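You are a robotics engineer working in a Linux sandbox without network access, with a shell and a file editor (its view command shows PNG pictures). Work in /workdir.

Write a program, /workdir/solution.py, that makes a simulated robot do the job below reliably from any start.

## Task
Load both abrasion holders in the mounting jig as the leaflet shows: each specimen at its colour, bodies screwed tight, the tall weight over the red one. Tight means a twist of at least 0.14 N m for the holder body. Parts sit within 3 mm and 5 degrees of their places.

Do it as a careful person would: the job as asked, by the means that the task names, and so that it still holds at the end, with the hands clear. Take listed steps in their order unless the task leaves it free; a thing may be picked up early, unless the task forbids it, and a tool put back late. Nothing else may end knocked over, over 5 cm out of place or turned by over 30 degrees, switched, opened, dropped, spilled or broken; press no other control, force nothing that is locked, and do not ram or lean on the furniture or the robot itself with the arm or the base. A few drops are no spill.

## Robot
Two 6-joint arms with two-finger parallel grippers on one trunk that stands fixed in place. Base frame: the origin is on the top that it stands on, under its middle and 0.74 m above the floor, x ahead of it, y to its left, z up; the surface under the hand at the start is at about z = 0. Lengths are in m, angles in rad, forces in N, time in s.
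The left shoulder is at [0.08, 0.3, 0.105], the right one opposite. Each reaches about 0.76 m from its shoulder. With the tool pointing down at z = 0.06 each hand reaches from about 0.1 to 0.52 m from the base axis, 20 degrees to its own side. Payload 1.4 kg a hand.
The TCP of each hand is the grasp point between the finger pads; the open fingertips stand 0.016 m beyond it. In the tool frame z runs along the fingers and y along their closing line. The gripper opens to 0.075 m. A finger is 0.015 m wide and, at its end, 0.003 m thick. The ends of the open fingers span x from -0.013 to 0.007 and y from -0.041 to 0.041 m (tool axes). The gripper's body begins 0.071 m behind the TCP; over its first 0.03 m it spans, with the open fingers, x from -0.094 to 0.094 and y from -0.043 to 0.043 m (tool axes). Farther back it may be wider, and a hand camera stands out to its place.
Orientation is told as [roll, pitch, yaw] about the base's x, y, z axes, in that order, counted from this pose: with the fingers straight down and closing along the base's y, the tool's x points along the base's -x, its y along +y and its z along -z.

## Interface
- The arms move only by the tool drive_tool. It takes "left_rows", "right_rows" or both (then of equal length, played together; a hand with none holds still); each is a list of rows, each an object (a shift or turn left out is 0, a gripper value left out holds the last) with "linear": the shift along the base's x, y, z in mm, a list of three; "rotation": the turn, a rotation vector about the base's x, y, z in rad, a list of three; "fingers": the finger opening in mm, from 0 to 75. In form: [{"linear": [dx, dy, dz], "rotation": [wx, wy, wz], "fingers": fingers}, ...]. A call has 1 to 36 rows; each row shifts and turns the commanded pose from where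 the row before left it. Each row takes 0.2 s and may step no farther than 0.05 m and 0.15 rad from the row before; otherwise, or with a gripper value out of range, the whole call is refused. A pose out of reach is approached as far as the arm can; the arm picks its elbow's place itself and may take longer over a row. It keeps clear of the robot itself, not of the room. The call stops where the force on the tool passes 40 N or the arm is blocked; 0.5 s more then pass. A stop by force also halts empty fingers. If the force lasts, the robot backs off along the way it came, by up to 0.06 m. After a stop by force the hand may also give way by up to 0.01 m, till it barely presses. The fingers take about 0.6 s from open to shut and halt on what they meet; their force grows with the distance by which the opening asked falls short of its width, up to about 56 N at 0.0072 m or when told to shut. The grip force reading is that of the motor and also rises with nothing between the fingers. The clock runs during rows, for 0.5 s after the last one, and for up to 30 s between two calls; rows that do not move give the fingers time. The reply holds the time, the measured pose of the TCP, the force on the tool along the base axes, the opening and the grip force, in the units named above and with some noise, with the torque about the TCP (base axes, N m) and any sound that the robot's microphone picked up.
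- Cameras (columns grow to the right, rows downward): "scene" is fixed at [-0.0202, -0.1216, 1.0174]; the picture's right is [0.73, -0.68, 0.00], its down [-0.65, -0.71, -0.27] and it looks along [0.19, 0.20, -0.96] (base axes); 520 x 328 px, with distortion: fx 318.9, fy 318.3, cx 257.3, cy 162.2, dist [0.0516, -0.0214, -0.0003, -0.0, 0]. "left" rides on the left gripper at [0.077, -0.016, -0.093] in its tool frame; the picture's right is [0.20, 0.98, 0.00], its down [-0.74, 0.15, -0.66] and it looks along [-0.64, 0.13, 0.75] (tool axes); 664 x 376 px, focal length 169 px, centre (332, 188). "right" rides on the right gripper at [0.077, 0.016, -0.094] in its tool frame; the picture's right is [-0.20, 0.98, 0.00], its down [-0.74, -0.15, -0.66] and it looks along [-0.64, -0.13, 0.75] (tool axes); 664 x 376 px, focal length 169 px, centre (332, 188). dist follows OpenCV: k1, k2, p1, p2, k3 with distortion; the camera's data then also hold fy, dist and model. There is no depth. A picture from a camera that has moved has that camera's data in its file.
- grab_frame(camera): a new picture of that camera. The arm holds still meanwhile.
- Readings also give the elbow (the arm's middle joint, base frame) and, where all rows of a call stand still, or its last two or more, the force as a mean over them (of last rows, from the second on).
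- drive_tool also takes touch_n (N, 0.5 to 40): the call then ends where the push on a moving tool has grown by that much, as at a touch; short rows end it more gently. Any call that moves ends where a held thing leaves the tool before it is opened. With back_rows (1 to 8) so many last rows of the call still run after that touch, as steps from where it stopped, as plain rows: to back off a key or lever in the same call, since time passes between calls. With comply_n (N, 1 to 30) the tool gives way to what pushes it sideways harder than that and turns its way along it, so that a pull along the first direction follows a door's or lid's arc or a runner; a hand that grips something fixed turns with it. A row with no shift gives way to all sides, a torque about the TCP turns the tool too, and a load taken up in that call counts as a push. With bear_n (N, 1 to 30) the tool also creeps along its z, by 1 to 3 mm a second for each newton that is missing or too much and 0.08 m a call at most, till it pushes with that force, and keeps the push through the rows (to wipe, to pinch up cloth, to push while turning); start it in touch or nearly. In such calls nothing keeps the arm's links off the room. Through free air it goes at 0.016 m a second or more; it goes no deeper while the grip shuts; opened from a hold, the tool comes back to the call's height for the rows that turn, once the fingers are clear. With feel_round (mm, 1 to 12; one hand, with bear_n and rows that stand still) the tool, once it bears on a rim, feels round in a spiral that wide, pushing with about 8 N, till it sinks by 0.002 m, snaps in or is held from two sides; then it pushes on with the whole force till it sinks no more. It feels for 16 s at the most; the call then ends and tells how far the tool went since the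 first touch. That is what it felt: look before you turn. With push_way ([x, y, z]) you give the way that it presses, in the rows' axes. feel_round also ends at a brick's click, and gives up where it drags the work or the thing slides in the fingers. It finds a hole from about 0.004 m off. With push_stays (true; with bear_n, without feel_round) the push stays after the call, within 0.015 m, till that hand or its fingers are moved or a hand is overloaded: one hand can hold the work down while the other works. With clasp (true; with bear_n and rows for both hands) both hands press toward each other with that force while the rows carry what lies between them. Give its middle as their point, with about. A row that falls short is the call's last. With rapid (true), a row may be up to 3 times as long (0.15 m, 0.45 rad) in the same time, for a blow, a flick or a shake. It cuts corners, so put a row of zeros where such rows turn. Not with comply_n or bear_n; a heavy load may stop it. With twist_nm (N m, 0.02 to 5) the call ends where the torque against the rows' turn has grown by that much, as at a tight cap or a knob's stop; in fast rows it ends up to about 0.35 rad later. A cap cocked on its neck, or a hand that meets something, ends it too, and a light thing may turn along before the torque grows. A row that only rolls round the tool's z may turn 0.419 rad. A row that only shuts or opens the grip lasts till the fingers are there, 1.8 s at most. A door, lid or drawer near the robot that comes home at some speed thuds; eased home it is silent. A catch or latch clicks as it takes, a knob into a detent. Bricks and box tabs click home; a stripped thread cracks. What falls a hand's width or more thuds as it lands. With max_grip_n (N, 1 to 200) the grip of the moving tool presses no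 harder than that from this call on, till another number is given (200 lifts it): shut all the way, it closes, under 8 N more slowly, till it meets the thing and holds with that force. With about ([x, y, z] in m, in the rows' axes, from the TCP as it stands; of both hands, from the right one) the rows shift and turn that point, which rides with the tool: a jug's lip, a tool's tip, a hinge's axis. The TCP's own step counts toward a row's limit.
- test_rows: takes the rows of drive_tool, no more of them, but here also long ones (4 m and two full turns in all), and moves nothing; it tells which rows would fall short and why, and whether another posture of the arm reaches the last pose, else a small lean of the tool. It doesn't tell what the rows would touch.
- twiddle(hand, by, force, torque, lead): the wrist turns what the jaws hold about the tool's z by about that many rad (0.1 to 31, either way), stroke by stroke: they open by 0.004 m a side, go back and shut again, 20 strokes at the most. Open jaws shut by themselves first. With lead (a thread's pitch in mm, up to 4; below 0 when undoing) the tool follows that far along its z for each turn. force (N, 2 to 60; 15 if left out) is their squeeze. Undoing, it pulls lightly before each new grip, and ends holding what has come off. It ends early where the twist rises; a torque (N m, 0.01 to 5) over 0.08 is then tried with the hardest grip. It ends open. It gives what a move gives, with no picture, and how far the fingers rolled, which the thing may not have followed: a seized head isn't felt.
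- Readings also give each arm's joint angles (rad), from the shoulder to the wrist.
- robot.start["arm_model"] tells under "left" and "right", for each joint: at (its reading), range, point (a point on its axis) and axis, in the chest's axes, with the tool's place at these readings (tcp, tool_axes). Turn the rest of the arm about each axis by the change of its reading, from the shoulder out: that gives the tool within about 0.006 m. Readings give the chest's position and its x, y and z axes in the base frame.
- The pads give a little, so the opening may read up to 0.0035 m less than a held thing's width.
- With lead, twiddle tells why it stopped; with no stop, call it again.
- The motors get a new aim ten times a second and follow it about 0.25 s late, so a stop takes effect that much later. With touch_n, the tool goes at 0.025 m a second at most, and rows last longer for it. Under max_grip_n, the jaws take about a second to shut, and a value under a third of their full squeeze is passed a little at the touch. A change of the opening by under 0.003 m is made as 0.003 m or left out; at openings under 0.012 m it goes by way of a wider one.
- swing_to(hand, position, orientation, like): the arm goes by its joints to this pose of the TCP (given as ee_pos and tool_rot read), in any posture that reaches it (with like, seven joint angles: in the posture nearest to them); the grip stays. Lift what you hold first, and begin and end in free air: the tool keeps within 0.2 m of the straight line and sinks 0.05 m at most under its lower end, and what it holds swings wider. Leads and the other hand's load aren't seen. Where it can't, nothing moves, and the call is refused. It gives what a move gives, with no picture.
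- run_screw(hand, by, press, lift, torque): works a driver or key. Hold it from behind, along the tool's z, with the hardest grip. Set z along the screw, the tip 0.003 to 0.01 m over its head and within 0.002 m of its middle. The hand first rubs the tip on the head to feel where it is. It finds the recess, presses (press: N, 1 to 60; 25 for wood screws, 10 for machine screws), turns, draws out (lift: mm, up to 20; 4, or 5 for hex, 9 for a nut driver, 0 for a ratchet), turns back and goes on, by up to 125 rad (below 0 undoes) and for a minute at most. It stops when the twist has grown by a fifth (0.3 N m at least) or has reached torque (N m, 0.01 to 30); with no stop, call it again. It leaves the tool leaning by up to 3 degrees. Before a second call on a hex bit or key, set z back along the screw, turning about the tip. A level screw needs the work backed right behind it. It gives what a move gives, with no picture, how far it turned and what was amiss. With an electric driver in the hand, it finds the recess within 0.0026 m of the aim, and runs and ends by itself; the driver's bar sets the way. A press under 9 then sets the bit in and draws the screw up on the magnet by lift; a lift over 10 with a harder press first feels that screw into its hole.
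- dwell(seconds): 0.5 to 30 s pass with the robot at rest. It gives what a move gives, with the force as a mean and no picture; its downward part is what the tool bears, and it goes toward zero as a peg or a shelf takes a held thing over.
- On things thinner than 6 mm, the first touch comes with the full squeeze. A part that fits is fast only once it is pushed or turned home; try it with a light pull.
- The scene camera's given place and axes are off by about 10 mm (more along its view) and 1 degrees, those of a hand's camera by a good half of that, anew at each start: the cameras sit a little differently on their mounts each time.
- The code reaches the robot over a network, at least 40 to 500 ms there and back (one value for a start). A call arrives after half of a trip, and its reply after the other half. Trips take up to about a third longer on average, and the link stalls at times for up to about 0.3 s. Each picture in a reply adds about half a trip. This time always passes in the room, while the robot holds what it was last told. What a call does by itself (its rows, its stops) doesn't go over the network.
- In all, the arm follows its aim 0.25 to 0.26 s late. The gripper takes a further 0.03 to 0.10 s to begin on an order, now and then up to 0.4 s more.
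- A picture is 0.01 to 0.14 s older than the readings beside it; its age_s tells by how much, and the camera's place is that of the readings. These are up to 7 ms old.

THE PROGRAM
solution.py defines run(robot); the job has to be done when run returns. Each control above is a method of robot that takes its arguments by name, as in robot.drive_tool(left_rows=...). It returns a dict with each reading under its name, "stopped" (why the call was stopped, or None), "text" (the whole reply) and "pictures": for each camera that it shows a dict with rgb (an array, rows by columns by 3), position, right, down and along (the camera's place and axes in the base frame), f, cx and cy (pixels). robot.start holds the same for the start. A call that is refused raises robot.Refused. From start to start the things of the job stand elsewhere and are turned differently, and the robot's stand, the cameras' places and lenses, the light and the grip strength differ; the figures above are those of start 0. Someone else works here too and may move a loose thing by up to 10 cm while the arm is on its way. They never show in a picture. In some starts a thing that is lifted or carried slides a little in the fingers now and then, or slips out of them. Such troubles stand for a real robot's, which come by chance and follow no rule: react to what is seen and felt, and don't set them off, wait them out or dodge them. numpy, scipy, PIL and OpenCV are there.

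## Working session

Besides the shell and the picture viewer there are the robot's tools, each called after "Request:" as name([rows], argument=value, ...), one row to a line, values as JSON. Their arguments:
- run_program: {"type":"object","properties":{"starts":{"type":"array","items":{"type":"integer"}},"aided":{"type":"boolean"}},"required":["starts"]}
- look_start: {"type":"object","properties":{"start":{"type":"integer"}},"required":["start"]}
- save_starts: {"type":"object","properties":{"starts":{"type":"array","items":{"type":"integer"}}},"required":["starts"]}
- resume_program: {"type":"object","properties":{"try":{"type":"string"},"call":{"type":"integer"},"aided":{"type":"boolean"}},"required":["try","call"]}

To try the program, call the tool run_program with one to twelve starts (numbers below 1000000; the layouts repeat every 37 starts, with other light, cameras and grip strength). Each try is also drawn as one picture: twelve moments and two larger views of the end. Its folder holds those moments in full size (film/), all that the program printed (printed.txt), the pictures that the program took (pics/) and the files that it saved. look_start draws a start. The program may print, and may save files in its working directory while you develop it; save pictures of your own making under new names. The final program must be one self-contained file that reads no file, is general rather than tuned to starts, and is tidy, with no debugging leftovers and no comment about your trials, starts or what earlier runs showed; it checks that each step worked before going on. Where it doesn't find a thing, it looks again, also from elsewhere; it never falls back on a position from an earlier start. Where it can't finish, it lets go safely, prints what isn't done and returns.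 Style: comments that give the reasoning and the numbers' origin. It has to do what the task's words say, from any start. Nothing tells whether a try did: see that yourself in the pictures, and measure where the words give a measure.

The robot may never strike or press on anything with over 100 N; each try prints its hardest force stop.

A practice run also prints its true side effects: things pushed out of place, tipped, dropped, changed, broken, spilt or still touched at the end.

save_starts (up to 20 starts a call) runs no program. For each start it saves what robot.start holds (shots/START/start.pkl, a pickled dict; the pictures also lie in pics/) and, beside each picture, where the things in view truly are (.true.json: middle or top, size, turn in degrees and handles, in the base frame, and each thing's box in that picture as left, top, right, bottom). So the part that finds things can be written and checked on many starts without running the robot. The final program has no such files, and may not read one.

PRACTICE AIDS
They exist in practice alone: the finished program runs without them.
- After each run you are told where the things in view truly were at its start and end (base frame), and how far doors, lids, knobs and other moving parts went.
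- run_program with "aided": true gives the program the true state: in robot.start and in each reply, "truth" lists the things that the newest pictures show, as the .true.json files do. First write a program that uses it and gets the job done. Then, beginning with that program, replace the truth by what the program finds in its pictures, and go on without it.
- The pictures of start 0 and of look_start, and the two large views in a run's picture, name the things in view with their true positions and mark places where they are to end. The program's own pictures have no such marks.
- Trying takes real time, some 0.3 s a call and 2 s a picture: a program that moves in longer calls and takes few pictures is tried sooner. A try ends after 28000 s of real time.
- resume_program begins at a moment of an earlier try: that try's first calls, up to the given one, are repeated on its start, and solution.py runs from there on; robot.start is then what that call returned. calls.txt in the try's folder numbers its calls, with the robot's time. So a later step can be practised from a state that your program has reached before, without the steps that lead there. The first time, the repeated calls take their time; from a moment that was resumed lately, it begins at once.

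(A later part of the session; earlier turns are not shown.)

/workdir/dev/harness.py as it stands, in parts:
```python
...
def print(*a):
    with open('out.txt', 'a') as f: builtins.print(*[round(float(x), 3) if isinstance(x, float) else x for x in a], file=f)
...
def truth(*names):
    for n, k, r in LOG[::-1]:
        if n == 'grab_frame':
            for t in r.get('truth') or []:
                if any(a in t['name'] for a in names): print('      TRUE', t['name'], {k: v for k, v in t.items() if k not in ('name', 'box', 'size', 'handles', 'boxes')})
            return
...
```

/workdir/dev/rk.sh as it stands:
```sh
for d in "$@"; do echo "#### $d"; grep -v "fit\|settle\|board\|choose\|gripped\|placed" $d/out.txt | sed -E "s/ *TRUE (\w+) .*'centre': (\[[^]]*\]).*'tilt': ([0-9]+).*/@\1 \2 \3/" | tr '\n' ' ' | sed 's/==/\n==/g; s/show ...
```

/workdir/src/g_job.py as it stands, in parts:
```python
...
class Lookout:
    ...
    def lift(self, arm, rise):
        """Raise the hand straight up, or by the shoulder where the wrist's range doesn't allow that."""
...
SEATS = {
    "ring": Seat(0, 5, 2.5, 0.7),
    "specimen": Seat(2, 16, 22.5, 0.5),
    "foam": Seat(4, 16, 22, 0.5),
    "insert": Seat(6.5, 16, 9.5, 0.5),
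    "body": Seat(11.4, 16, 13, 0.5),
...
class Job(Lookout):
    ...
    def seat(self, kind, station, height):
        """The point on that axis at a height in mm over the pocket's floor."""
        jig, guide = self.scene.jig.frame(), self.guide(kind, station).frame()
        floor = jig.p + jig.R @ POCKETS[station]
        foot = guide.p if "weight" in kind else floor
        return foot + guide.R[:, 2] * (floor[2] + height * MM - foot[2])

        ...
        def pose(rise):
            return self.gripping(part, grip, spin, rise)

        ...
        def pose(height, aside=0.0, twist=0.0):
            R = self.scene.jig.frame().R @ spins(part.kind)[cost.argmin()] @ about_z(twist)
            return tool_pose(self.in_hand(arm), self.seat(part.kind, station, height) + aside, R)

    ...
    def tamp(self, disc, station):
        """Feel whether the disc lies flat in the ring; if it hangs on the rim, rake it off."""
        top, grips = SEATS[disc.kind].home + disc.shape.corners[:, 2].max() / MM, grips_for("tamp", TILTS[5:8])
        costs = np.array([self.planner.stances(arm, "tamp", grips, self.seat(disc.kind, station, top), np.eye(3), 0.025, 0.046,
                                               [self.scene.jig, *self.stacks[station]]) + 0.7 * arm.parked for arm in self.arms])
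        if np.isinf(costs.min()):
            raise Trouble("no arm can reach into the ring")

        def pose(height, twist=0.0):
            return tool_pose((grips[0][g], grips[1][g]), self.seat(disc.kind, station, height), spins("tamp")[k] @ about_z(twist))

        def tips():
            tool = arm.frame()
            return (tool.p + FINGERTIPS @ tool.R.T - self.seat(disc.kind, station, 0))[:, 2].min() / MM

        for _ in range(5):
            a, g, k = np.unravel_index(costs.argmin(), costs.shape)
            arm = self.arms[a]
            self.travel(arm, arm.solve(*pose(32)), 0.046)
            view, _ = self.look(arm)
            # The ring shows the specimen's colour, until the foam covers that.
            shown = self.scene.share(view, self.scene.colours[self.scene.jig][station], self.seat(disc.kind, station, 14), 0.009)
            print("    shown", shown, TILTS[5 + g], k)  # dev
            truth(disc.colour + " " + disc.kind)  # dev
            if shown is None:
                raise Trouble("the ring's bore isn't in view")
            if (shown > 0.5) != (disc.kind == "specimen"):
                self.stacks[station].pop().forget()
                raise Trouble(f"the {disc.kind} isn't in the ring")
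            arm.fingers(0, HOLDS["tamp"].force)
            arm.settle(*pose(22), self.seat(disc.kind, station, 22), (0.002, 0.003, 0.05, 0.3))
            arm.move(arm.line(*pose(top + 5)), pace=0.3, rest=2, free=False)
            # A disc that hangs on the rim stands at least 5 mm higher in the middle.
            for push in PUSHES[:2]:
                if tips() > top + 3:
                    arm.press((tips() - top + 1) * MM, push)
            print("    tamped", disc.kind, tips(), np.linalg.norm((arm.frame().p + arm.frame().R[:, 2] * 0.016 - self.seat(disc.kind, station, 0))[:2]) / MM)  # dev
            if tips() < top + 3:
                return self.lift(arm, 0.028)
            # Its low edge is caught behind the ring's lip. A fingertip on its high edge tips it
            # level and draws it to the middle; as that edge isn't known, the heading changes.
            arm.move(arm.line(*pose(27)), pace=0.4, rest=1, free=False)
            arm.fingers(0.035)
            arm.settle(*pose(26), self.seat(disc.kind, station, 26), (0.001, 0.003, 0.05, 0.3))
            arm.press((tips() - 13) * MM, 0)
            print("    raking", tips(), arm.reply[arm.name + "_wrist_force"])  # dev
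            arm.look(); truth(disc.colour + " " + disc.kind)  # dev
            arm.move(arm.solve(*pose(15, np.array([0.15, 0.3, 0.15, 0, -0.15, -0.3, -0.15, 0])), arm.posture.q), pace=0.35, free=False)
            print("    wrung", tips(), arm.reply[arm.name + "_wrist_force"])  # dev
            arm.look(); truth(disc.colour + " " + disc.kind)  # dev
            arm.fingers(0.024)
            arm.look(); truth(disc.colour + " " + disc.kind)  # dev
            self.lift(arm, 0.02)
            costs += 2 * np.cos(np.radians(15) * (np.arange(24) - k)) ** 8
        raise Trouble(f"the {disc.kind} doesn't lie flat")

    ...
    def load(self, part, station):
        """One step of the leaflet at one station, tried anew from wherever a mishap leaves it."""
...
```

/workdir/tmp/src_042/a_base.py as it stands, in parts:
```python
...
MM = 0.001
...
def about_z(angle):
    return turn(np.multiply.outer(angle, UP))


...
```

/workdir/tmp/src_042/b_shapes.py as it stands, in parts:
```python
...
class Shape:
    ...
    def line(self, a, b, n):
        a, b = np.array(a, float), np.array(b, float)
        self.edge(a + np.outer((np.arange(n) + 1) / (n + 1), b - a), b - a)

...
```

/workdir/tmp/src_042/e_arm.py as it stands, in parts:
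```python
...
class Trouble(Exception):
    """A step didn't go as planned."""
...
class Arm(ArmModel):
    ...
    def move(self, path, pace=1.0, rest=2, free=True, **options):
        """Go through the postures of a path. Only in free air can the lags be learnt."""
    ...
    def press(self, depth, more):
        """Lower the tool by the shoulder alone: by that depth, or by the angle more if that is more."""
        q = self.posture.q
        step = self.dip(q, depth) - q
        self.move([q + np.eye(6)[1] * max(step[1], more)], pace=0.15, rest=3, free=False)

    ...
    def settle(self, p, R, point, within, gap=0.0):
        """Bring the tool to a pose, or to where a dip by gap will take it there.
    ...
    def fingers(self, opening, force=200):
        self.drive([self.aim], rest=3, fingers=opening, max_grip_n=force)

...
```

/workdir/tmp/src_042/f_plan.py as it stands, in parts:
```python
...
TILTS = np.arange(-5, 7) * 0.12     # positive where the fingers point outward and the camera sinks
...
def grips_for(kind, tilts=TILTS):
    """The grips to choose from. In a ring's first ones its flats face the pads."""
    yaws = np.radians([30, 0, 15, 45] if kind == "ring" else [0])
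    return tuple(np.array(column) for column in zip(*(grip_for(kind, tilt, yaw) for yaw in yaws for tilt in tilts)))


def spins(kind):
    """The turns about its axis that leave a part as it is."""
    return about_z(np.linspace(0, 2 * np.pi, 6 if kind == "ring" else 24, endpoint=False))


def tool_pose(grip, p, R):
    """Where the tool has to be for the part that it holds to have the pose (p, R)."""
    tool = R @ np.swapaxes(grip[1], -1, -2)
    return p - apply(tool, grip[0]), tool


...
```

Request:
resume_program(try="042_start38", call=118, aided=true)

```text
start 38: the program ran to its end; ended at 564 s after 229 calls; force stops 0; side effects: none; picture: runs/052_start38/film.png
truly, at the start (base frame, m): holder ring middle [0.287, 0.289, 0.008], turned 46.0 degrees; blue specimen disc middle [0.387, 0.379, 0.021], turned -94.0 degrees; foam disc middle [0.446, 0.375, 0.022], turned -94.0 degrees; holder insert middle [0.489, -0.213, 0.01], turned -48.0 degrees; holder spindle middle [0.378, 0.257, 0.058], turned -94.0 degrees; low loading weight middle [0.455, 0.148, 0.01], turned -162.0 degrees; holder ring middle [0.207, 0.11, 0.008], turned 33.0 degrees; red specimen disc middle [0.383, 0.319, 0.021], turned -94.0 degrees; foam disc middle [0.442, 0.315, 0.022], turned -94.0 degrees; holder insert middle [0.173, -0.026, 0.01], turned -22.0 degrees; holder spindle middle [0.439, 0.254, 0.058], turned -94.0 degrees; tall loading weight middle [0.46, -0.073, 0.016], turned -154.0 degrees; holder body middle [0.336, -0.068, 0.024], turned -47.0 degrees; holder body middle [0.304, -0.259, 0.024], turned -34.0 degrees; specimen board middle [0.412, 0.317, 0.017], turned -94.0 degrees; leaflet middle [0.616, 0.137, 0.133], turned -90.0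 degrees
truly, at the end (base frame, m): holder ring middle [0.34, 0.165, 0.02], turned -29.0 degrees; blue specimen disc middle [0.34, 0.166, 0.015], turned -132.0 degrees; holder insert middle [0.489, -0.213, 0.01], turned -48.0 degrees; holder spindle middle [0.378, 0.257, 0.058], turned -94.0 degrees; low loading weight middle [0.455, 0.148, 0.01], turned -162.0 degrees; holder ring middle [0.34, 0.055, 0.02], turned 30.0 degrees; red specimen disc middle [0.34, 0.058, 0.022], turned -167.0 degrees; foam disc middle [0.442, 0.315, 0.022], turned -94.0 degrees; holder insert middle [0.173, -0.026, 0.01], turned -22.0 degrees; holder spindle middle [0.439, 0.254, 0.058], turned -94.0 degrees; tall loading weight middle [0.46, -0.073, 0.016], turned -154.0 degrees; holder body middle [0.336, -0.068, 0.024], turned -47.0 degrees; holder body middle [0.304, -0.259, 0.024], turned -34.0 degrees; leaflet middle [0.616, 0.137, 0.133], turned -90.0 degrees; specimen board middle [0.412, 0.317, 0.017], turned -94.0 degrees
GAVE UP specimen 1 the specimen doesn't lie flat
calls 229 pictures 57 real 424s cpu 13s
```

```bash
cd /workdir && sh dev/rk.sh runs/05[12]_*
```

```text
#### runs/051_start27
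resuming 042_start27 124 
== ck 124 ('specimen', 0) ** ASIDE [ 0.001 -0.004 0. ] 
 shown 0.9131673 0.0 3 @blue [0.341, -0.138, 0.023] 32 tamped specimen 13.635 0.575 raking 20.948 [-5.4, -3.4, 2.9] @blue [0.341, -0.138, 0.023] 32 wrung 17.447 [4.2, 2.5, 1.7] @blue [0.341, -0.138, 0.023] 32 @blue [0.341, -0.138, 0.023] 32 
 shown 1.0 0.0 23 @blue [0.341, -0.137, 0.023] 31 tamped specimen 13.886 1.632 raking 17.14 [-6.5, -3.9, 1.4] @blue [0.341, -0.137, 0.022] 31 wrung 16.934 [-5.5, -3.2, 0.3] @blue [0.341, -0.137, 0.022] 31 @blue [0.341, -0.135, 0.025] 41 
 shown 0.8333333 0.0 7 @blue [0.341, -0.137, 0.023] 31 tamped specimen 14.731 3.254 raking 17.049 [-5.4, -3.1, 1.2] @blue [0.341, -0.137, 0.022] 27 wrung 17.965 [5.0, 3.9, 4.0] @blue [0.341, -0.138, 0.022] 27 @blue [0.34, -0.136, 0.015] 0 
 shown 1.0 0.12 1 @blue [0.34, -0.136, 0.015] 0 tamped specimen 5.38 0.374 @blue [0.34, -0.136, 0.015] 0 @red [0.399, 0.021, 0.021] 0 
== ck 218 ('specimen', 1) ** ASIDE [-0. -0.005 0. ] 
 shown 1.0 0.0 1 @red [0.34, -0.248, 0.023] 32 tamped specimen 12.014 2.206 raking 21.662 [-6.1, -0.9, 3.1] @red [0.34, -0.248, 0.023] 32 wrung 19.227 [-2.0, -1.6, -0.7] @red [0.34, -0.248, 0.023] 31 @red [0.34, -0.245, 0.025] 42 
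 shown 1.0 0.0 21 @red [0.34, -0.247, 0.023] 32 tamped specimen 14.199 0.987 raking 17.124 [-6.9, -0.3, 1.9] @red [0.34, -0.247, 0.022] 29 wrung 17.043 [-6.6, -1.1, -0.1] @red [0.341, -0.248, 0.022] 29 @red [0.341, -0.247, 0.022] 29 
 shown 0.875 0.0 5 @red [0.341, -0.247, 0.022] 29 tamped specimen 14.433 1.677 raking 18.586 [-5.6, -1.8, 0.8] @red [0.341, -0.247, 0.022] 29 wrung 17.86 [4.8, 1.6, 4.6] @red [0.34, -0.248, 0.022] 29 @red [0.34, -0.248, 0.022] 29 
 shown 1.0 0.0 23 @red [0.34, -0.248, 0.022] 29 tamped specimen 12.365 2.039 raking 20.622 [-4.8, -1.3, 1.8] @red [0.34, -0.248, 0.022] 29 wrung 20.406 [-4.7, -1.7, 1.1] @red [0.34, -0.248, 0.022] 26 @red [0.34, -0.248, 0.022] 26 
 shown 0.98376465 0.0 3 @red [0.34, -0.248, 0.022] 26 tamped specimen 12.669 1.82 raking 20.314 [-6.3, -0.7, 3.3] @red [0.34, -0.248, 0.023] 28 wrung 19.497 [4.5, 0.2, 4.1] @red [0.34, -0.248, 0.022] 26 @red [0.34, -0.248, 0.022] 26 specimen: the specimen doesn't lie flat 
== ck 334 end 
#### runs/052_start38
resuming 042_start38 118 
== ck 118 ('specimen', 0) ** ASIDE [ 0.004 -0.002 0. ] 
 shown 1.0 0.0 22 @blue [0.343, 0.164, 0.023] 33 tamped specimen 12.536 3.087 raking 17.187 [-6.0, 3.7, 1.8] @blue [0.342, 0.164, 0.023] 31 wrung 17.348 [-4.7, 1.7, 1.6] @blue [0.342, 0.164, 0.023] 31 @blue [0.342, 0.164, 0.023] 31 
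 shown 1.0 0.0 18 @blue [0.342, 0.164, 0.023] 31 tamped specimen 11.486 3.129 raking 22.234 [-6.1, 2.9, 1.9] @blue [0.343, 0.164, 0.023] 32 wrung 16.92 [-4.6, 2.6, 0.1] @blue [0.342, 0.164, 0.023] 31 @blue [0.342, 0.164, 0.023] 32 
 shown 1.0 0.0 1 @blue [0.342, 0.164, 0.023] 32 tamped specimen 12.78 0.837 raking 19.745 [-5.3, 2.6, 2.5] @blue [0.342, 0.164, 0.022] 29 wrung 17.56 [4.6, -2.5, 3.8] @blue [0.343, 0.164, 0.022] 28 @blue [0.343, 0.164, 0.022] 28 
 shown 1.0 0.24 4 @blue [0.343, 0.164, 0.022] 28 tamped specimen 8.987 2.921 raking 16.519 [-5.1, 3.5, 3.1] @blue [0.34, 0.166, 0.015] 0 wrung 17.442 [-4.9, 3.4, 1.1] @blue [0.34, 0.166, 0.015] 0 @blue [0.34, 0.166, 0.015] 0 
 shown 1.0 0.0 20 @blue [0.34, 0.166, 0.015] 0 tamped specimen 5.286 1.725 @blue [0.34, 0.166, 0.015] 0 @red [0.383, 0.319, 0.021] 0 
== ck 229 ('specimen', 1) ** ASIDE [0.001 0.004 0. ] 
 shown 0.96118164 0.0 21 @red [0.341, 0.058, 0.022] 31 tamped specimen 13.41 0.751 raking 20.876 [-5.9, 5.7, 1.7] @red [0.341, 0.058, 0.022] 31 wrung 16.842 [-6.3, 4.8, -1.4] @red [0.34, 0.058, 0.023] 32 @red [0.34, 0.058, 0.022] 31 
 shown 1.0 0.0 1 @red [0.34, 0.058, 0.022] 31 tamped specimen 13.917 1.447 raking 20.209 [-5.8, 3.5, 0.7] @red [0.34, 0.058, 0.022] 30 wrung 17.698 [6.7, -4.7, 3.7] @red [0.34, 0.058, 0.022] 31 @red [0.341, 0.057, 0.023] 33 
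 shown 0.8333333 0.0 17 @red [0.341, 0.057, 0.023] 32 tamped specimen 15.211 1.221 raking 17.144 [-5.1, 4.5, 1.1] @red [0.341, 0.057, 0.022] 31 wrung 17.125 [-5.7, 4.7, -0.6] @red [0.34, 0.058, 0.022] 31 @red [0.34, 0.058, 0.022] 31 
 shown 1.0 0.0 23 @red [0.34, 0.058, 0.022] 31 tamped specimen 12.309 1.881 raking 21.31 [-5.2, 4.9, 2.2] @red [0.34, 0.058, 0.022] 31 wrung 17.405 [6.2, -5.7, 2.3] @red [0.34, 0.057, 0.022] 31 @red [0.34, 0.057, 0.023] 35 
 shown 0.875 0.0 19 @red [0.34, 0.057, 0.023] 32 tamped specimen 15.086 1.188 raking 17.845 [-4.9, 4.3, 0.8] @red [0.34, 0.057, 0.022] 29 wrung 17.302 [-6.3, 5.8, -1.5] @red [0.34, 0.058, 0.022] 31 @red [0.34, 0.058, 0.022] 31 specimen: the specimen doesn't lie flat 
== ck 347 end 
```

```bash
cd /workdir; python - <<'E'
f='src/g_job.py'; t=open(f).read()
def rep(a,b):
    global t
    assert t.count(a)==1,(t.count(a),a); t=t.replace(a,b)
a=t.index("            # Its low edge is caught"); b=t.index("        raise Trouble(f\"the {disc.kind} doesn't lie flat\")")
t=t[:a]+'''            # Its low edge is caught in the ring's lip. A fingertip that slides lightly over its high
            # edge, 19 mm from the axis, rocks it free; as that edge isn't known, the heading changes.
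            arm.move(arm.line(*pose(27)), pace=0.4, rest=1, free=False)
            arm.fingers(0.027)
            arm.settle(*pose(26), self.seat(disc.kind, station, 26), (0.001, 0.003, 0.05, 0.3))
            arm.press((tips() - 12) * MM, 0)
            for opening in (0.034, 0.04, 0.03, 0.02):
                arm.fingers(opening)
            self.lift(arm, 0.02)
            costs += 2 * np.cos(np.linspace(0, 2 * np.pi, 24, endpoint=False) - np.pi / 12 * k) ** 8
'''+t[b:]
rep('''        def pose(height, twist=0.0):
            return tool_pose((grips[0][g], grips[1][g]), self.seat(disc.kind, station, height), spins("tamp")[k] @ about_z(twist))
''','''        def pose(height):
            return tool_pose((grips[0][g], grips[1][g]), self.seat(disc.kind, station, height), spins("tamp")[k])
''')
rep("costs += 2 * np.cos(np.linspace(0, 2 * np.pi, 24, endpoint=False) - np.pi / 12 * k) ** 8","costs += 2 * (spins(\"tamp\")[:, :, 0] @ spins(\"tamp\")[k, :, 0]) ** 8")
rep("for _ in range(5):\n            a, g, k","for _ in range(6):\n            a, g, k")
rep('''            truth(disc.colour + " " + disc.kind)  # dev
''','''            truth(disc.colour + " " + disc.kind if disc.kind == "specimen" else "foam")  # dev
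''')
rep('''        top, grips = SEATS[disc.kind].home + disc.shape.corners[:, 2].max() / MM, grips_for("tamp", TILTS[5:8])
''','''        top = SEATS[disc.kind].home + disc.shape.corners[:, 2].max() / MM
        grips = grips_for("tamp", (0, 0.12, 0.24))      # leaning more, a corner of the tips would feel beside the axis
''')
rep("print(\"    shown\", shown, TILTS[5 + g], k)","print(\"    shown\", shown, g, k)")
open(f,'w').write(t)
E
python dev/build.py tmp/m1.py; sed -n '/def tamp/,/def stroke/p' src/g_job.py
```

```text
2199 lines
    def tamp(self, disc, station):
        """Feel whether the disc lies flat in the ring; if it hangs on the rim, rake it off."""
        top = SEATS[disc.kind].home + disc.shape.corners[:, 2].max() / MM
        grips = grips_for("tamp", (0, 0.12, 0.24))      # leaning more, a corner of the tips would feel beside the axis
        costs = np.array([self.planner.stances(arm, "tamp", grips, self.seat(disc.kind, station, top), np.eye(3), 0.025, 0.046,
                                               [self.scene.jig, *self.stacks[station]]) + 0.7 * arm.parked for arm in self.arms])
        if np.isinf(costs.min()):
            raise Trouble("no arm can reach into the ring")

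        def pose(height):
            return tool_pose((grips[0][g], grips[1][g]), self.seat(disc.kind, station, height), spins("tamp")[k])

        def tips():
            tool = arm.frame()
            return (tool.p + FINGERTIPS @ tool.R.T - self.seat(disc.kind, station, 0))[:, 2].min() / MM

        for _ in range(6):
            a, g, k = np.unravel_index(costs.argmin(), costs.shape)
            arm = self.arms[a]
            self.travel(arm, arm.solve(*pose(32)), 0.046)
            view, _ = self.look(arm)
            # The ring shows the specimen's colour, until the foam covers that.
            shown = self.scene.share(view, self.scene.colours[self.scene.jig][station], self.seat(disc.kind, station, 14), 0.009)
            print("    shown", shown, g, k)  # dev
            truth(disc.colour + " " + disc.kind if disc.kind == "specimen" else "foam")  # dev
            if shown is None:
                raise Trouble("the ring's bore isn't in view")
            if (shown > 0.5) != (disc.kind == "specimen"):
                self.stacks[station].pop().forget()
                raise Trouble(f"the {disc.kind} isn't in the ring")
            arm.fingers(0, HOLDS["tamp"].force)
            arm.settle(*pose(22), self.seat(disc.kind, station, 22), (0.002, 0.003, 0.05, 0.3))
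            arm.move(arm.line(*pose(top + 5)), pace=0.3, rest=2, free=False)
            # A disc that hangs on the rim stands at least 5 mm higher in the middle.
            for push in PUSHES[:2]:
                if tips() > top + 3:
                    arm.press((tips() - top + 1) * MM, push)
            print("    tamped", disc.kind, tips(), np.linalg.norm((arm.frame().p + arm.frame().R[:, 2] * 0.016 - self.seat(disc.kind, station, 0))[:2]) / MM)  # dev
            if tips() < top + 3:
                return self.lift(arm, 0.028)
            # Its low edge is caught in the ring's lip. A fingertip that slides lightly over its high
            # edge, 19 mm from the axis, rocks it free; as that edge isn't known, the heading changes.
            arm.move(arm.line(*pose(27)), pace=0.4, rest=1, free=False)
            arm.fingers(0.027)
            arm.settle(*pose(26), self.seat(disc.kind, station, 26), (0.001, 0.003, 0.05, 0.3))
            arm.press((tips() - 12) * MM, 0)
            for opening in (0.034, 0.04, 0.03, 0.02):
                arm.fingers(opening)
            self.lift(arm, 0.02)
            costs += 2 * (spins("tamp")[:, :, 0] @ spins("tamp")[k, :, 0]) ** 8
        raise Trouble(f"the {disc.kind} doesn't lie flat")

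    def stroke(self, station):
```

Request:
run_program(starts=[74,77,44,46,50,51], aided=true)

```text
start 74: the program ran to its end; ended at 996 s after 679 calls; force stops 0; side effects: none; picture: runs/053_start74/film.png
truly, at the start (base frame, m): holder ring middle [0.172, 0.38, 0.008], turned -178.0 degrees; blue specimen disc middle [0.353, 0.408, 0.021], turned -91.0 degrees; foam disc middle [0.413, 0.407, 0.022], turned -91.0 degrees; holder insert middle [0.186, -0.195, 0.01], turned 155.0 degrees; holder spindle middle [0.35, 0.286, 0.058], turned -91.0 degrees; low loading weight middle [0.38, -0.102, 0.01], turned -99.0 degrees; holder ring middle [0.145, 0.185, 0.008], turned -128.0 degrees; red specimen disc middle [0.352, 0.348, 0.021], turned -91.0 degrees; foam disc middle [0.412, 0.347, 0.022], turned -91.0 degrees; holder insert middle [0.144, 0.032, 0.01], turned 72.0 degrees; holder spindle middle [0.41, 0.285, 0.058], turned -91.0 degrees; tall loading weight middle [0.294, -0.097, 0.016], turned -47.0 degrees; holder body middle [0.17, -0.076, 0.024], turned -55.0 degrees; holder body middle [0.369, 0.017, 0.024], turned 97.0 degrees; specimen board middle [0.382, 0.347, 0.017], turned -91.0 degrees; leaflet middle [0.579, 0.11, 0.133], turned -90.0 degrees
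truly, at the end (base frame, m): holder ring middle [0.29, 0.165, 0.02], turned 28.0 degrees; holder spindle middle [0.29, 0.165, 0.094], turned -120.0 degrees; low loading weight middle [0.29, 0.165, 0.111], turned -83.0 degrees; holder ring middle [0.29, 0.055, 0.02], turned 148.0 degrees; holder spindle middle [0.29, 0.055, 0.094], turned -135.0 degrees; tall loading weight middle [0.29, 0.055, 0.116], turned -30.0 degrees; holder body middle [0.29, 0.055, 0.044], turned -52.0 degrees; holder body middle [0.29, 0.165, 0.045], turned 112.0 degrees; specimen board middle [0.382, 0.347, 0.017], turned -91.0 degrees
DONE
calls 679 pictures 171 real 1367s cpu 79s

start 77: the program ran to its end; ended at 968 s after 692 calls; force stops 0; side effects: none; picture: runs/053_start77/film.png
truly, at the start (base frame, m): holder ring middle [0.195, 0.186, 0.008], turned 156.0 degrees; blue specimen disc middle [0.268, 0.439, 0.021], turned -73.0 degrees; foam disc middle [0.326, 0.457, 0.022], turned -73.0 degrees; holder insert middle [0.324, -0.037, 0.01], turned -89.0 degrees; holder spindle middle [0.303, 0.322, 0.058], turned -73.0 degrees; low loading weight middle [0.464, -0.004, 0.01], turned -139.0 degrees; holder ring middle [0.416, 0.186, 0.008], turned 122.0 degrees; red specimen disc middle [0.285, 0.382, 0.021], turned -73.0 degrees; foam disc middle [0.343, 0.399, 0.022], turned -73.0 degrees; holder insert middle [0.367, -0.15, 0.01], turned 50.0 degrees; holder spindle middle [0.361, 0.34, 0.058], turned -73.0 degrees; tall loading weight middle [0.444, -0.113, 0.016], turned -157.0 degrees; holder body middle [0.577, -0.217, 0.024], turned 76.0 degrees; holder body middle [0.153, 0.057, 0.024], turned -158.0 degrees; specimen board middle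 [0.314, 0.39, 0.017], turned -73.0 degrees; leaflet middle [0.619, 0.135, 0.133], turned -92.0 degrees
truly, at the end (base frame, m): holder ring middle [0.34, 0.055, 0.02], turned 88.0 degrees; holder spindle middle [0.34, 0.055, 0.094], turned -134.0 degrees; low loading weight middle [0.34, 0.165, 0.111], turned -153.0 degrees; holder ring middle [0.34, 0.165, 0.02], turned 148.0 degrees; holder spindle middle [0.34, 0.165, 0.094], turned -121.0 degrees; tall loading weight middle [0.341, 0.055, 0.116], turned -126.0 degrees; holder body middle [0.34, 0.055, 0.045], turned 125.0 degrees; holder body middle [0.34, 0.165, 0.045], turned -112.0 degrees; specimen board middle [0.315, 0.391, 0.017], turned -73.0 degrees
DONE
calls 692 pictures 173 real 1344s cpu 83s

start 44: the program ran to its end; ended at 1404 s after 731 calls; force stops 0; side effects: none; picture: runs/053_start44/film.png
truly, at the start (base frame, m): holder ring middle [0.301, 0.226, 0.008], turned 140.0 degrees; blue specimen disc middle [0.418, 0.182, 0.021], turned -94.0 degrees; foam disc middle [0.478, 0.178, 0.022], turned -94.0 degrees; holder insert middle [0.344, -0.251, 0.01], turned -23.0 degrees; holder spindle middle [0.41, 0.061, 0.058], turned -94.0 degrees; low loading weight middle [0.461, -0.25, 0.01], turned 75.0 degrees; holder ring middle [0.204, -0.211, 0.008], turned 15.0 degrees; red specimen disc middle [0.414, 0.122, 0.021], turned -94.0 degrees; foam disc middle [0.474, 0.118, 0.022], turned -94.0 degrees; holder insert middle [0.212, -0.131, 0.01], turned 65.0 degrees; holder spindle middle [0.469, 0.057, 0.058], turned -94.0 degrees; tall loading weight middle [0.462, -0.45, 0.016], turned 175.0 degrees; holder body middle [0.199, 0.025, 0.024], turned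 59.0 degrees; holder body middle [0.408, -0.343, 0.024], turned 18.0 degrees; specimen board middle [0.444, 0.12, 0.017], turned -94.0 degrees; leaflet middle [0.629, -0.09, 0.133], turned -90.0 degrees
truly, at the end (base frame, m): holder ring middle [0.34, -0.035, 0.02], turned 88.0 degrees; holder spindle middle [0.34, -0.035, 0.094], turned -135.0 degrees; low loading weight middle [0.34, -0.035, 0.111], turned 117.0 degrees; holder ring middle [0.34, -0.145, 0.02], turned 28.0 degrees; holder spindle middle [0.34, -0.145, 0.094], turned -135.0 degrees; tall loading weight middle [0.339, -0.145, 0.116], turned -139.0 degrees; holder body middle [0.34, -0.035, 0.045], turned 44.0 degrees; holder body middle [0.34, -0.145, 0.044], turned 30.0 degrees
DONE
calls 731 pictures 173 real 1884s cpu 86s

start 46: the program ran to its end; ended at 1123 s after 799 calls; force stops 0; side effects: none; picture: runs/053_start46/film.png
truly, at the start (base frame, m): holder ring middle [0.418, 0.109, 0.008], turned -167.0 degrees; blue specimen disc middle [0.3, 0.353, 0.021], turned -85.0 degrees; foam disc middle [0.36, 0.358, 0.022], turned -85.0 degrees; holder insert middle [0.357, -0.187, 0.01], turned -145.0 degrees; holder spindle middle [0.311, 0.232, 0.058], turned -85.0 degrees; low loading weight middle [0.471, -0.007, 0.01], turned -22.0 degrees; holder ring middle [0.029, 0.165, 0.008], turned 37.0 degrees; red specimen disc middle [0.305, 0.293, 0.021], turned -85.0 degrees; foam disc middle [0.365, 0.299, 0.022], turned -85.0 degrees; holder insert middle [0.268, -0.144, 0.01], turned 23.0 degrees; holder spindle middle [0.37, 0.237, 0.058], turned -85.0 degrees; tall loading weight middle [0.429, -0.264, 0.016], turned 98.0 degrees; holder body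 middle [0.34, -0.271, 0.024], turned -154.0 degrees; holder body middle [0.218, -0.402, 0.024], turned 153.0 degrees; specimen board middle [0.335, 0.296, 0.017], turned -85.0 degrees; leaflet middle [0.621, 0.02, 0.133], turned -89.0 degrees
truly, at the end (base frame, m): holder ring middle [0.34, -0.045, 0.02], turned 148.0 degrees; holder spindle middle [0.34, -0.045, 0.094], turned -120.0 degrees; low loading weight middle [0.34, 0.065, 0.111], turned -35.0 degrees; holder ring middle [0.34, 0.065, 0.02], turned 28.0 degrees; holder spindle middle [0.34, 0.065, 0.094], turned -135.0 degrees; tall loading weight middle [0.34, -0.045, 0.116], turned 135.0 degrees; holder body middle [0.34, 0.065, 0.045], turned -140.0 degrees; holder body middle [0.34, -0.045, 0.045], turned -128.0 degrees; specimen board middle [0.335, 0.296, 0.017], turned -85.0 degrees
DONE
calls 799 pictures 182 real 1562s cpu 87s

start 50: the program ran to its end; ended at 1007 s after 703 calls; force stops 0; side effects: none; picture: runs/053_start50/film.png
truly, at the start (base frame, m): holder ring middle [0.191, 0.159, 0.008], turned -134.0 degrees; blue specimen disc middle [0.307, 0.178, 0.021], turned -75.0 degrees; foam disc middle [0.365, 0.193, 0.022], turned -75.0 degrees; holder insert middle [0.476, -0.202, 0.01], turned 82.0 degrees; holder spindle middle [0.339, 0.06, 0.058], turned -75.0 degrees; low loading weight middle [0.405, -0.264, 0.01], turned 12.0 degrees; holder ring middle [0.452, -0.032, 0.008], turned 131.0 degrees; red specimen disc middle [0.323, 0.12, 0.021], turned -75.0 degrees; foam disc middle [0.381, 0.135, 0.022], turned -75.0 degrees; holder insert middle [0.231, -0.327, 0.01], turned 77.0 degrees; holder spindle middle [0.397, 0.076, 0.058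], turned -75.0 degrees; tall loading weight middle [0.563, -0.373, 0.016], turned 173.0 degrees; holder body middle [0.218, -0.177, 0.024], turned 174.0 degrees; holder body middle [0.353, -0.44, 0.024], turned -145.0 degrees; specimen board middle [0.352, 0.128, 0.017], turned -75.0 degrees; leaflet middle [0.619, -0.074, 0.133], turned -92.0 degrees
truly, at the end (base frame, m): holder ring middle [0.34, -0.035, 0.02], turned -152.0 degrees; holder spindle middle [0.34, -0.145, 0.094], turned -105.0 degrees; low loading weight middle [0.34, -0.035, 0.111], turned 57.0 degrees; holder ring middle [0.34, -0.145, 0.02], turned 88.0 degrees; holder spindle middle [0.34, -0.035, 0.094], turned -90.0 degrees; tall loading weight middle [0.34, -0.145, 0.116], turned -143.0 degrees; holder body middle [0.34, -0.035, 0.045], turned -173.0 degrees; holder body middle [0.34, -0.145, 0.045], turned -82.0 degrees; specimen board middle [0.352, 0.128, 0.017], turned -75.0 degrees
DONE
calls 703 pictures 171 real 1302s cpu 83s

start 51: the program ran to its end; ended at 1098 s after 768 calls; force stops 1, the hardest at 40 N; side effects: none; picture: runs/053_start51/film.png
truly, at the start (base frame, m): holder ring middle [0.198, 0.414, 0.008], turned 56.0 degrees; blue specimen disc middle [0.366, 0.309, 0.021], turned -119.0 degrees; foam disc middle [0.418, 0.28, 0.022], turned -119.0 degrees; holder insert middle [0.367, -0.301, 0.01], turned 152.0 degrees; holder spindle middle [0.307, 0.202, 0.058], turned -119.0 degrees; low loading weight middle [0.464, -0.233, 0.01], turned -147.0 degrees; holder ring middle [0.439, 0.069, 0.008], turned -106.0 degrees; red specimen disc middle [0.337, 0.256, 0.021], turned -119.0 degrees; foam disc middle [0.39, 0.227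, 0.022], turned -119.0 degrees; holder spindle middle [0.36, 0.173, 0.058], turned -119.0 degrees; tall loading weight middle [0.615, -0.278, 0.016], turned 27.0 degrees; holder body middle [0.187, -0.028, 0.024], turned 177.0 degrees; holder body middle [0.455, -0.134, 0.024], turned 44.0 degrees; specimen board middle [0.363, 0.242, 0.017], turned -119.0 degrees; leaflet middle [0.621, -0.015, 0.133], turned -91.0 degrees
truly, at the end (base frame, m): holder ring middle [0.34, 0.065, 0.02], turned -92.0 degrees; holder spindle middle [0.34, 0.065, 0.094], turned -136.0 degrees; low loading weight middle [0.34, 0.065, 0.11], turned -102.0 degrees; holder ring middle [0.34, -0.045, 0.02], turned -152.0 degrees; holder spindle middle [0.34, -0.045, 0.094], turned -150.0 degrees; tall loading weight middle [0.34, -0.045, 0.116], turned 72.0 degrees; holder body middle [0.34, 0.065, 0.045], turned -154.0 degrees; holder body middle [0.34, -0.045, 0.044], turned 49.0 degrees; specimen board middle [0.364, 0.241, 0.017], turned -118.0 degrees
DONE
calls 768 pictures 186 real 1463s cpu 91s
```

```bash
cd /workdir; rm -rf tmp/src_053; cp -r src tmp/src_053; for d in runs/053_*; do echo -n "$(basename $d): "; for k in ring insert body spindle "low weight" "tall weight"; do echo -n "$k b$(grep -c "blocked $k" $d/out.txt)/w$(grep -c "wrung $k" $d/out.txt)  "; done; echo " groped $(grep -c groped $d/out.txt) WIDE: $(grep WIDE $d/out.txt | awk '{print $3}' | sort | uniq -c | tr -s ' \n' ' ')"; grep -E "^[a-z ]+:" $d/out.txt; grep tamped $d/out.txt | awk '{printf "%s ", $3}'; grep shown $d/out.txt | awk '{printf "%.2f ", $2}'; echo; done; grep -B12 -A8 "was stopped" runs/053_start51/out.txt | cut -c1-200
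```

```text
053_start44: ring b0/w0  insert b0/w2  body b0/w0  spindle b0/w0  low weight b0/w0  tall weight b0/w0   groped 0 WIDE: 
specimen: the left hand doesn't get to where it should be
6.4 5.22 8.773 7.655 1.00 1.00 0.00 0.00 
053_start46: ring b0/w0  insert b0/w2  body b0/w0  spindle b1/w0  low weight b0/w0  tall weight b0/w0   groped 0 WIDE: 
body: things don't lie as they did
5.005 5.928 7.692 7.796 1.00 1.00 0.00 0.00 
053_start50: ring b0/w0  insert b0/w1  body b0/w0  spindle b0/w0  low weight b0/w0  tall weight b0/w0   groped 0 WIDE: 
5.463 5.232 8.366 8.306 1.00 1.00 0.00 0.00 
053_start51: ring b0/w0  insert b0/w2  body b0/w0  spindle b0/w0  low weight b0/w0  tall weight b0/w0   groped 0 WIDE:  1 foam 1 jig 
ring: the left arm was stopped: stopped in row 1 (left hand): the force on the tool passed its limit at 40 N (the readings are from after the stop); the commanded pose is now the measured one
tall weight: no arm can take the tall weight to its place
tall weight: things don't lie as they did
6.116 6.186 8.559 9.232 1.00 1.00 0.00 0.00 
053_start74: ring b0/w0  insert b0/w2  body b0/w0  spindle b0/w0  low weight b0/w0  tall weight b0/w0   groped 0 WIDE:  1 ring 1 specimen 
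5.294 4.884 7.952 8.353 1.00 1.00 0.00 0.00 
053_start77: ring b0/w0  insert b0/w2  body b0/w0  spindle b0/w0  low weight b0/w0  tall weight b0/w0   groped 0 WIDE: 
5.358 4.975 7.75 7.99 1.00 1.00 0.00 0.00 
== ck 54 ('ring', 0)
  choose ring 0 left 0.349 take 0.337 tilt 0.0 0 0.008 None
      fit board 1.37 98 1.9
      fit ring 0.95 154 0.2
      fit ring 1.03 158 0.7
      fit ring 1.10 153 0.6
      settle left [-0.2 -0.9 -2.6 -0.8  2.6 -0.3]
      settle left [  1.1   0.6   0.7  12.9 -13.9  -3.9]
      settle left [ 0.2  0.2  0.6  9.9 -8.8 -4. ]
      fit ring 1.13 152 1.7
      settle left [  0.5   0.1   1.    9.2 -10.1  -4.1]
      fit ring 1.13 152 0.9
ring: the left arm was stopped: stopped in row 1 (left hand): the force on the tool passed its limit at 40 N (the readings are from after the stop); the commanded pose is now the measured one
  choose ring 0 left 0.448 take 0.436 tilt 0.0 0 0.008 None
      fit ring 1.15 156 2.8
      fit ring 1.04 156 1.5
      fit ring 1.08 152 2.2
      settle left [ 0.4  0.3 -2.   0.6 -3.4  2.2]
      settle left [  0.8   0.8   1.    7.7 -10.2   2.2]
      fit ring 1.06 150 1.4
      settle left [  0.7   0.7   1.1   8.1 -11.7   2.7]
```

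```bash
cd /workdir && grep -B22 -A6 "doesn't get to" runs/053_start44/out.txt | grep -v "fit" | cut -c1-200; echo; grep -A40 "== ck.*tall" runs/053_start51/out.txt | grep -v "settle" | cut -c1-200; cat > tmp/t3.py <<'E'
import pickle,sys,numpy as np
run,a,b=sys.argv[1],int(sys.argv[2]),int(sys.argv[3])
st,log=pickle.load(open(f'runs/{run}/log.pkl','rb'))
for n,(name,k,r) in enumerate(log):
    if a<=n<=b:
        if name=='drive_tool':
            s='left' if 'left_rows' in k else 'right'
            print(n+1,s,len(k[s+'_rows']),[x.get('fingers') for x in k[s+'_rows'][:1]],k.get('max_grip_n'),np.round(r[s+'_ee_pos'],4),r[s+'_wrist_force'],r[s+'_gripper_width'],r[s+'_finger_force'],(r['stopped'] or '')[:30])
        elif name=='grab_frame': print(n+1,'   ',[(t['name'],t['centre'],t.get('tilt'),t.get('yaw')) for t in r.get('truth') or [] if sys.argv[4] in t['name']])
E
python tmp/t3.py 053_start51 55 85 ring
```

```text
      settle left [ 0.  -0.2  1.1 -1.9  1.5  6.2]
   gripped specimen 0.036 6.5
      settle left [ 1.9 -1.4 -0.  -8.2 -2.7  4.7]
      settle left [ 1.8 -1.5  0.8 -7.5 -2.6 10.5]
      settle left [ 1.6 -1.6  1.  -7.3 -3.2 15.5]
      settle left [ 1.6 -1.5  1.1 -6.3 -4.9 20.8]
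      settle left [ 1.4 -1.3  1.  -4.7 -3.6 24.7]
      settle left [ 1.3 -1.3  1.  -4.7 -3.6 24.8]
      settle left [ 1.3 -1.3  1.1 -3.5 -5.1 24.1]
      settle left [ 1.2 -1.2  1.1 -3.6 -5.2 27.8]
      settle left [ 1.1 -1.3  1.1 -4.5 -4.1 27.4]
      settle left [ 1.  -1.3  1.2 -4.7 -4.2 29.3]
specimen: the left hand doesn't get to where it should be

== ck 711 ('tall weight', 1)
tall weight: no arm can take the tall weight to its place
  choose tall weight 1 right 4.844 take 3.522 tilt -0.6 0 0.008 None
      fit tall weight 0.55 62 4.1
tall weight: things don't lie as they did
      fit jig 1.07 119 1.0
      fit board 1.13 115 4.0
      fit jig 0.94 90 0.5
   find tall weight 1.06 [ 0.611 -0.279  0.   ] True
   find tall weight 1.06 [ 0.613 -0.278  0.   ] False
  choose tall weight 1 right 6.139 take 5.047 tilt -0.48 0 0.008 None
      fit jig 1.02 104 3.4
      fit tall weight 1.04 61 0.6
      fit tall weight 0.92 82 1.2
      fit tall weight 0.96 80 2.7
      fit tall weight 1.01 80 0.8
      fit tall weight 1.00 80 0.5
   gripped tall weight 0.052 57.9
      fit tall weight 1.05 76 1.6
      fit jig 1.00 136 2.4
      fit tall weight 0.98 76 3.4
      fit jig 1.21 135 0.9
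      fit tall weight 1.07 76 1.5
      fit jig 1.19 130 0.8
      fit tall weight 1.04 77 1.1
    dipped tall weight 123.335 [1.18  0.648] [ 0.009 -0.004] [-2.7, -1.1, -3.9]
    dipped tall weight 88.775 [-0.26 -0.43] [ 0.004 -0.003] [1.4, -0.4, -0.6]
      fit jig 1.19 152 2.8
      fit tall weight 0.97 74 0.8
    placed tall weight 88.98 0.306
      TRUE tall loading weight {'centre': [0.34, -0.045, 0.116], 'yaw': 72.0, 'tilt': 0, 'foot_top_z': [0.1, 0.132]}
== ck 766 end
57 right 30 [None] None [ 0.1847 -0.4577  0.2292] [2.1, -1.8, 4.0] 0.075 0.1 
59 left 11 [64.0] None [0.1993 0.4205 0.0841] [-1.0, 1.8, 2.4] 0.0634 0.0 
60     [('holder ring', [0.198, 0.414, 0.008], 0, 56.0), ('holder ring', [0.439, 0.069, 0.008], 0, -106.0)]
61 left 7 [None] None [0.1962 0.419  0.0523] [-3.8, -2.6, -1.9] 0.0634 0.1 
62     [('holder ring', [0.198, 0.414, 0.008], 0, 56.0), ('holder ring', [0.439, 0.069, 0.008], 0, -106.0)]
63 left 5 [None] None [0.1975 0.4197 0.0357] [0.1, 0.8, 2.6] 0.0634 0.1 
64     [('holder ring', [0.198, 0.414, 0.008], 0, 56.0), ('holder ring', [0.439, 0.069, 0.008], 0, -106.0)]
65 left 4 [None] None [0.1962 0.4196 0.0265] [-0.1, -0.3, 2.0] 0.0634 0.0 
66 left 4 [None] None [0.1952 0.4182 0.0231] [-1.0, -0.5, 2.0] 0.0634 0.1 
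67 left 4 [None] None [0.196  0.4186 0.0232] [2.7, 2.5, -0.1] 0.0634 0.2 
68     [('holder ring', [0.198, 0.414, 0.008], 0, 56.0), ('holder ring', [0.439, 0.069, 0.008], 0, -106.0)]
69     [('holder ring', [0.198, 0.414, 0.008], 0, 56.0), ('holder ring', [0.439, 0.069, 0.008], 0, -106.0)]
70 left 4 [0.0] 200 [0.1966 0.419  0.0248] [-1.1, -1.5, 0.5] 0.0465 0.3 stopped in row 1 (left hand): 
71 left 4 [58.49999999999999] 200 [0.1965 0.4191 0.0248] [-1.6, -0.7, -0.1] 0.0587 0.0 
72 left 7 [None] None [0.1952 0.4172 0.0581] [-1.0, 0.2, -4.1] 0.0587 0.0 
76 left 20 [64.0] None [0.2001 0.4267 0.0815] [1.9, 0.3, 1.7] 0.0636 0.0 
77     [('holder ring', [0.199, 0.415, 0.008], 0, 56.0), ('holder ring', [0.439, 0.069, 0.008], 0, -106.0)]
78 left 7 [None] None [0.1949 0.422  0.054 ] [-2.9, -2.0, -2.3] 0.0636 0.0 
79     [('holder ring', [0.199, 0.415, 0.008], 0, 56.0), ('holder ring', [0.439, 0.069, 0.008], 0, -106.0)]
80 left 5 [None] None [0.1956 0.4198 0.0373] [-2.4, 0.8, 1.8] 0.0636 0.1 
81     [('holder ring', [0.199, 0.415, 0.008], 0, 56.0), ('holder ring', [0.439, 0.069, 0.008], 0, -106.0)]
82 left 5 [None] None [0.197  0.4202 0.0251] [-0.9, 0.7, 1.5] 0.0636 0.0 
83 left 4 [None] None [0.1966 0.4199 0.0221] [-1.1, 0.4, 2.1] 0.0636 0.0 
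84     [('holder ring', [0.199, 0.415, 0.008], 0, 56.0), ('holder ring', [0.439, 0.069, 0.008], 0, -106.0)]
85     [('holder ring', [0.199, 0.415, 0.008], 0, 56.0), ('holder ring', [0.439, 0.069, 0.008], 0, -106.0)]
86 left 4 [0.0] 200 [0.1971 0.4198 0.0222] [-1.1, 0.1, 2.6] 0.0437 58.0 
```

```bash
cd /workdir && grep -n "== ck" runs/053_start44/out.txt | head -6; grep -A45 "== ck.*specimen', 0" runs/053_start44/out.txt | cut -c1-120 | tail -32; cat dev/lags.py | head -30
```

```text
61:== ck 54 ('ring', 0)
102:== ck 87 ('ring', 1)
141:== ck 116 ('specimen', 0)
203:== ck 172 ('specimen', 1)
250:== ck 209 ('foam', 0)
296:== ck 247 ('foam', 1)
      fit board 1.28 126 1.3
      fit specimen 0.77 55 0.5
      settle left [ 0.  -0.2  1.1 -1.9  1.5  6.2]
      fit board 1.28 126 0.6
      fit specimen 0.81 55 0.2
   gripped specimen 0.036 6.5
      fit board 1.26 144 1.4
      fit specimen 1.06 42 1.8
      fit jig 1.10 238 3.6
      fit board 1.16 135 1.9
      fit specimen 0.86 42 1.1
      fit jig 1.11 232 5.5
      fit board 1.17 131 1.9
      fit specimen 0.85 42 1.0
      settle left [ 1.9 -1.4 -0.  -8.2 -2.7  4.7]
      settle left [ 1.8 -1.5  0.8 -7.5 -2.6 10.5]
      settle left [ 1.6 -1.6  1.  -7.3 -3.2 15.5]
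      settle left [ 1.6 -1.5  1.1 -6.3 -4.9 20.8]
      settle left [ 1.4 -1.3  1.  -4.7 -3.6 24.7]
      settle left [ 1.3 -1.3  1.  -4.7 -3.6 24.8]
      settle left [ 1.3 -1.3  1.1 -3.5 -5.1 24.1]
      settle left [ 1.2 -1.2  1.1 -3.6 -5.2 27.8]
      settle left [ 1.1 -1.3  1.1 -4.5 -4.1 27.4]
      settle left [ 1.  -1.3  1.2 -4.7 -4.2 29.3]
specimen: the left hand doesn't get to where it should be
      fit jig 1.10 252 1.4
      fit board 1.29 153 1.5
      fit specimen 0.89 42 0.6
      fit jig 1.11 251 2.0
      fit board 1.29 151 0.6
      fit specimen 0.89 42 0.8
      settle left [ 1.4  1.8 -0.5  1.3 -2.6  3.1]
"""lags.py run first last: per drive call the joints' motion, aim - q, droop and band (mrad)"""
import sys; sys.path.insert(0,'/workdir/dev'); from replay import *
run,first,last=sys.argv[1],int(sys.argv[2]),int(sys.argv[3])
def prep(G):
    old=G.Arm.drive
    def drive(s,aims,*a,**k):
        q=s.posture.q
        old(s,aims,*a,**k)
        if G.N>last: raise End()
        f=lambda v:' '.join('%4.0f'%(x*1000) for x in v)
        if G.N>=first: print(G.N,sys._getframe(2).f_code.co_name[:7].ljust(7),'dq',f((s.posture.q-q).clip(-.999,.999)),'| lag',f(s.aim-s.posture.q),'| dr',f(s.droop[1:3]),'bd',f((s.roughness*s.band(s.posture.q))[1:3]),'F',s.reply[s.name+'_wrist_force'],'z%.1f'%(s.frame().p[2]*1000))
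    G.Arm.drive=drive
replay(run,prep=prep)
```

```bash
cd /workdir && timeout 500 python dev/lags.py 053_start44 134 158 | tail -22; python tmp/t3.py 053_start44 134 152 "blue spec"
```

```text
134 pick    dq   -0   -1   -2    0   -2    1 | lag    6   17  -10    1   -1   -8 | dr    2   -8 bd   20    9 F [-7.6, 2.5, 0.4] z33.2
135 lift    dq    1  -23  -72   89    2    1 | lag    5  -15  -16    9   -3   -9 | dr    2   -7 bd   20    9 F [0.3, 1.0, -3.0] z59.2
138 travel  dq  553  253 -428  167    7   97 | lag   -1   31  -20   12    9    4 | dr    1   -2 bd   23   10 F [-2.5, 2.1, 0.7] z61.7
140 line_up dq  -11   -2   59  -52   -4   -8 | lag   -4   31   -2   -9   -3   -4 | dr    4   -2 bd   24   10 F [-0.7, -0.8, 2.8] z48.5
142 settle  dq   -0   -1    5   -6   -2   -6 | lag   -4   30   -4  -13   -2  -11 | dr    5   -6 bd   24    9 F [0.8, -0.8, 4.8] z47.4
143 settle  dq   -0    1   -1    0   -2   -5 | lag   -4   29   -3  -21   -1  -11 | dr    5   -6 bd   24    9 F [-5.2, 3.6, 1.1] z47.3
144 settle  dq   -0    1   -1    1   -3   -5 | lag   -3   28   -1  -26    2   -9 | dr    5   -6 bd   24    9 F [-1.0, 1.3, 3.3] z47.2
145 settle  dq    0   -2    3   -3   -1   -4 | lag   -3   30   -4  -28    3  -10 | dr    5   -6 bd   24    9 F [0.9, -3.0, 5.8] z47.3
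146 settle  dq   -0    0   -1    0   -0   -0 | lag   -3   29   -4  -33    3  -13 | dr    5   -6 bd   24    9 F [-0.9, 0.6, 4.6] z47.3
147 settle  dq   -1    0    0   -0   -2    0 | lag   -2   29   -4  -33    5  -15 | dr    5   -6 bd   24    9 F [-3.9, 3.7, 3.9] z47.2
148 settle  dq    0    1   -2    1   -0   -4 | lag   -3   28   -2  -36    5  -14 | dr    5   -6 bd   24    9 F [-4.4, 4.3, 2.1] z47.2
149 settle  dq    1    0   -0    0    2    1 | lag   -3   28   -1  -35    3  -17 | dr    5   -6 bd   24    9 F [-5.3, 5.3, 2.2] z47.2
150 settle  dq   -0    0   -1    0   -0   -2 | lag   -3   28   -1  -36    3  -15 | dr    5   -6 bd   24    9 F [-4.0, 5.3, 1.3] z47.1
151 settle  dq   -1    0   -1    0   -2    1 | lag   -2   27    0  -36    5    6 | dr    5   -6 bd   24    9 F [-4.1, 5.2, 2.8] z47.0
152 settle  dq    0   -1   -1    1    0    0 | lag    0    6   -6   -2    2    2 | dr    5   -6 bd   24    9 F [-1.3, 1.0, 0.9] z47.4
153 recover dq   -0    1   -2    1   -0   -0 | lag    1    5   -5   -1    2    2 | dr    5   -6 bd   24    9 F [-0.7, 0.9, 0.4] z47.4
154 lift    dq   -2    7 -140  140    0   -2 | lag   -3   28  -24   11    2   -5 | dr    4   -5 bd   24    9 F [-7.8, 7.2, -3.4] z79.8
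157 travel  dq  -18   -3  110  -85   63  529 | lag   -7   10    8   -9   12    7 | dr    1   -3 bd   23   11 F [-1.3, 0.2, 1.4] z53.9

135 left 5 [None] None [0.4184 0.1816 0.0567] [0.3, 1.0, -3.0] 0.0365 6.0 
136     [('blue specimen disc', [0.418, 0.182, 0.046], 0, -94.0)]
138 left 20 [None] None [ 0.3381 -0.0367  0.0621] [-2.5, 2.1, 0.7] 0.0365 5.7 
139     [('blue specimen disc', [0.336, -0.037, 0.05], 0, -121.0)]
140 left 5 [None] None [ 0.3409 -0.0327  0.048 ] [-0.7, -0.8, 2.8] 0.0365 6.3 
141     [('blue specimen disc', [0.338, -0.033, 0.036], 0, -120.0)]
142 left 4 [None] None [ 0.3412 -0.0326  0.047 ] [0.8, -0.8, 4.8] 0.0365 6.0 
143 left 4 [None] None [ 0.3414 -0.0327  0.0469] [-5.2, 3.6, 1.1] 0.0365 6.2 
144 left 4 [None] None [ 0.3415 -0.0328  0.0469] [-1.0, 1.3, 3.3] 0.0365 6.5 
145 left 4 [None] None [ 0.3416 -0.0329  0.0469] [0.9, -3.0, 5.8] 0.0365 6.2 
146 left 4 [None] None [ 0.3417 -0.0329  0.0469] [-0.9, 0.6, 4.6] 0.0365 6.3 
147 left 4 [None] None [ 0.3417 -0.0329  0.0468] [-3.9, 3.7, 3.9] 0.0365 6.2 
148 left 4 [None] None [ 0.3418 -0.0331  0.0469] [-4.4, 4.3, 2.1] 0.0365 6.5 
149 left 4 [None] None [ 0.3419 -0.0331  0.0469] [-5.3, 5.3, 2.2] 0.0365 6.4 
150 left 4 [None] None [ 0.342  -0.0331  0.0469] [-4.0, 5.3, 1.3] 0.0365 6.4 
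151 left 4 [None] None [ 0.342  -0.0332  0.0469] [-4.1, 5.2, 2.8] 0.0365 5.9 
152 left 2 [None] None [ 0.3419 -0.0331  0.0474] [-1.3, 1.0, 0.9] 0.0365 5.6 
153 left 2 [None] None [ 0.342  -0.0332  0.0475] [-0.7, 0.9, 0.4] 0.0365 6.2 
```

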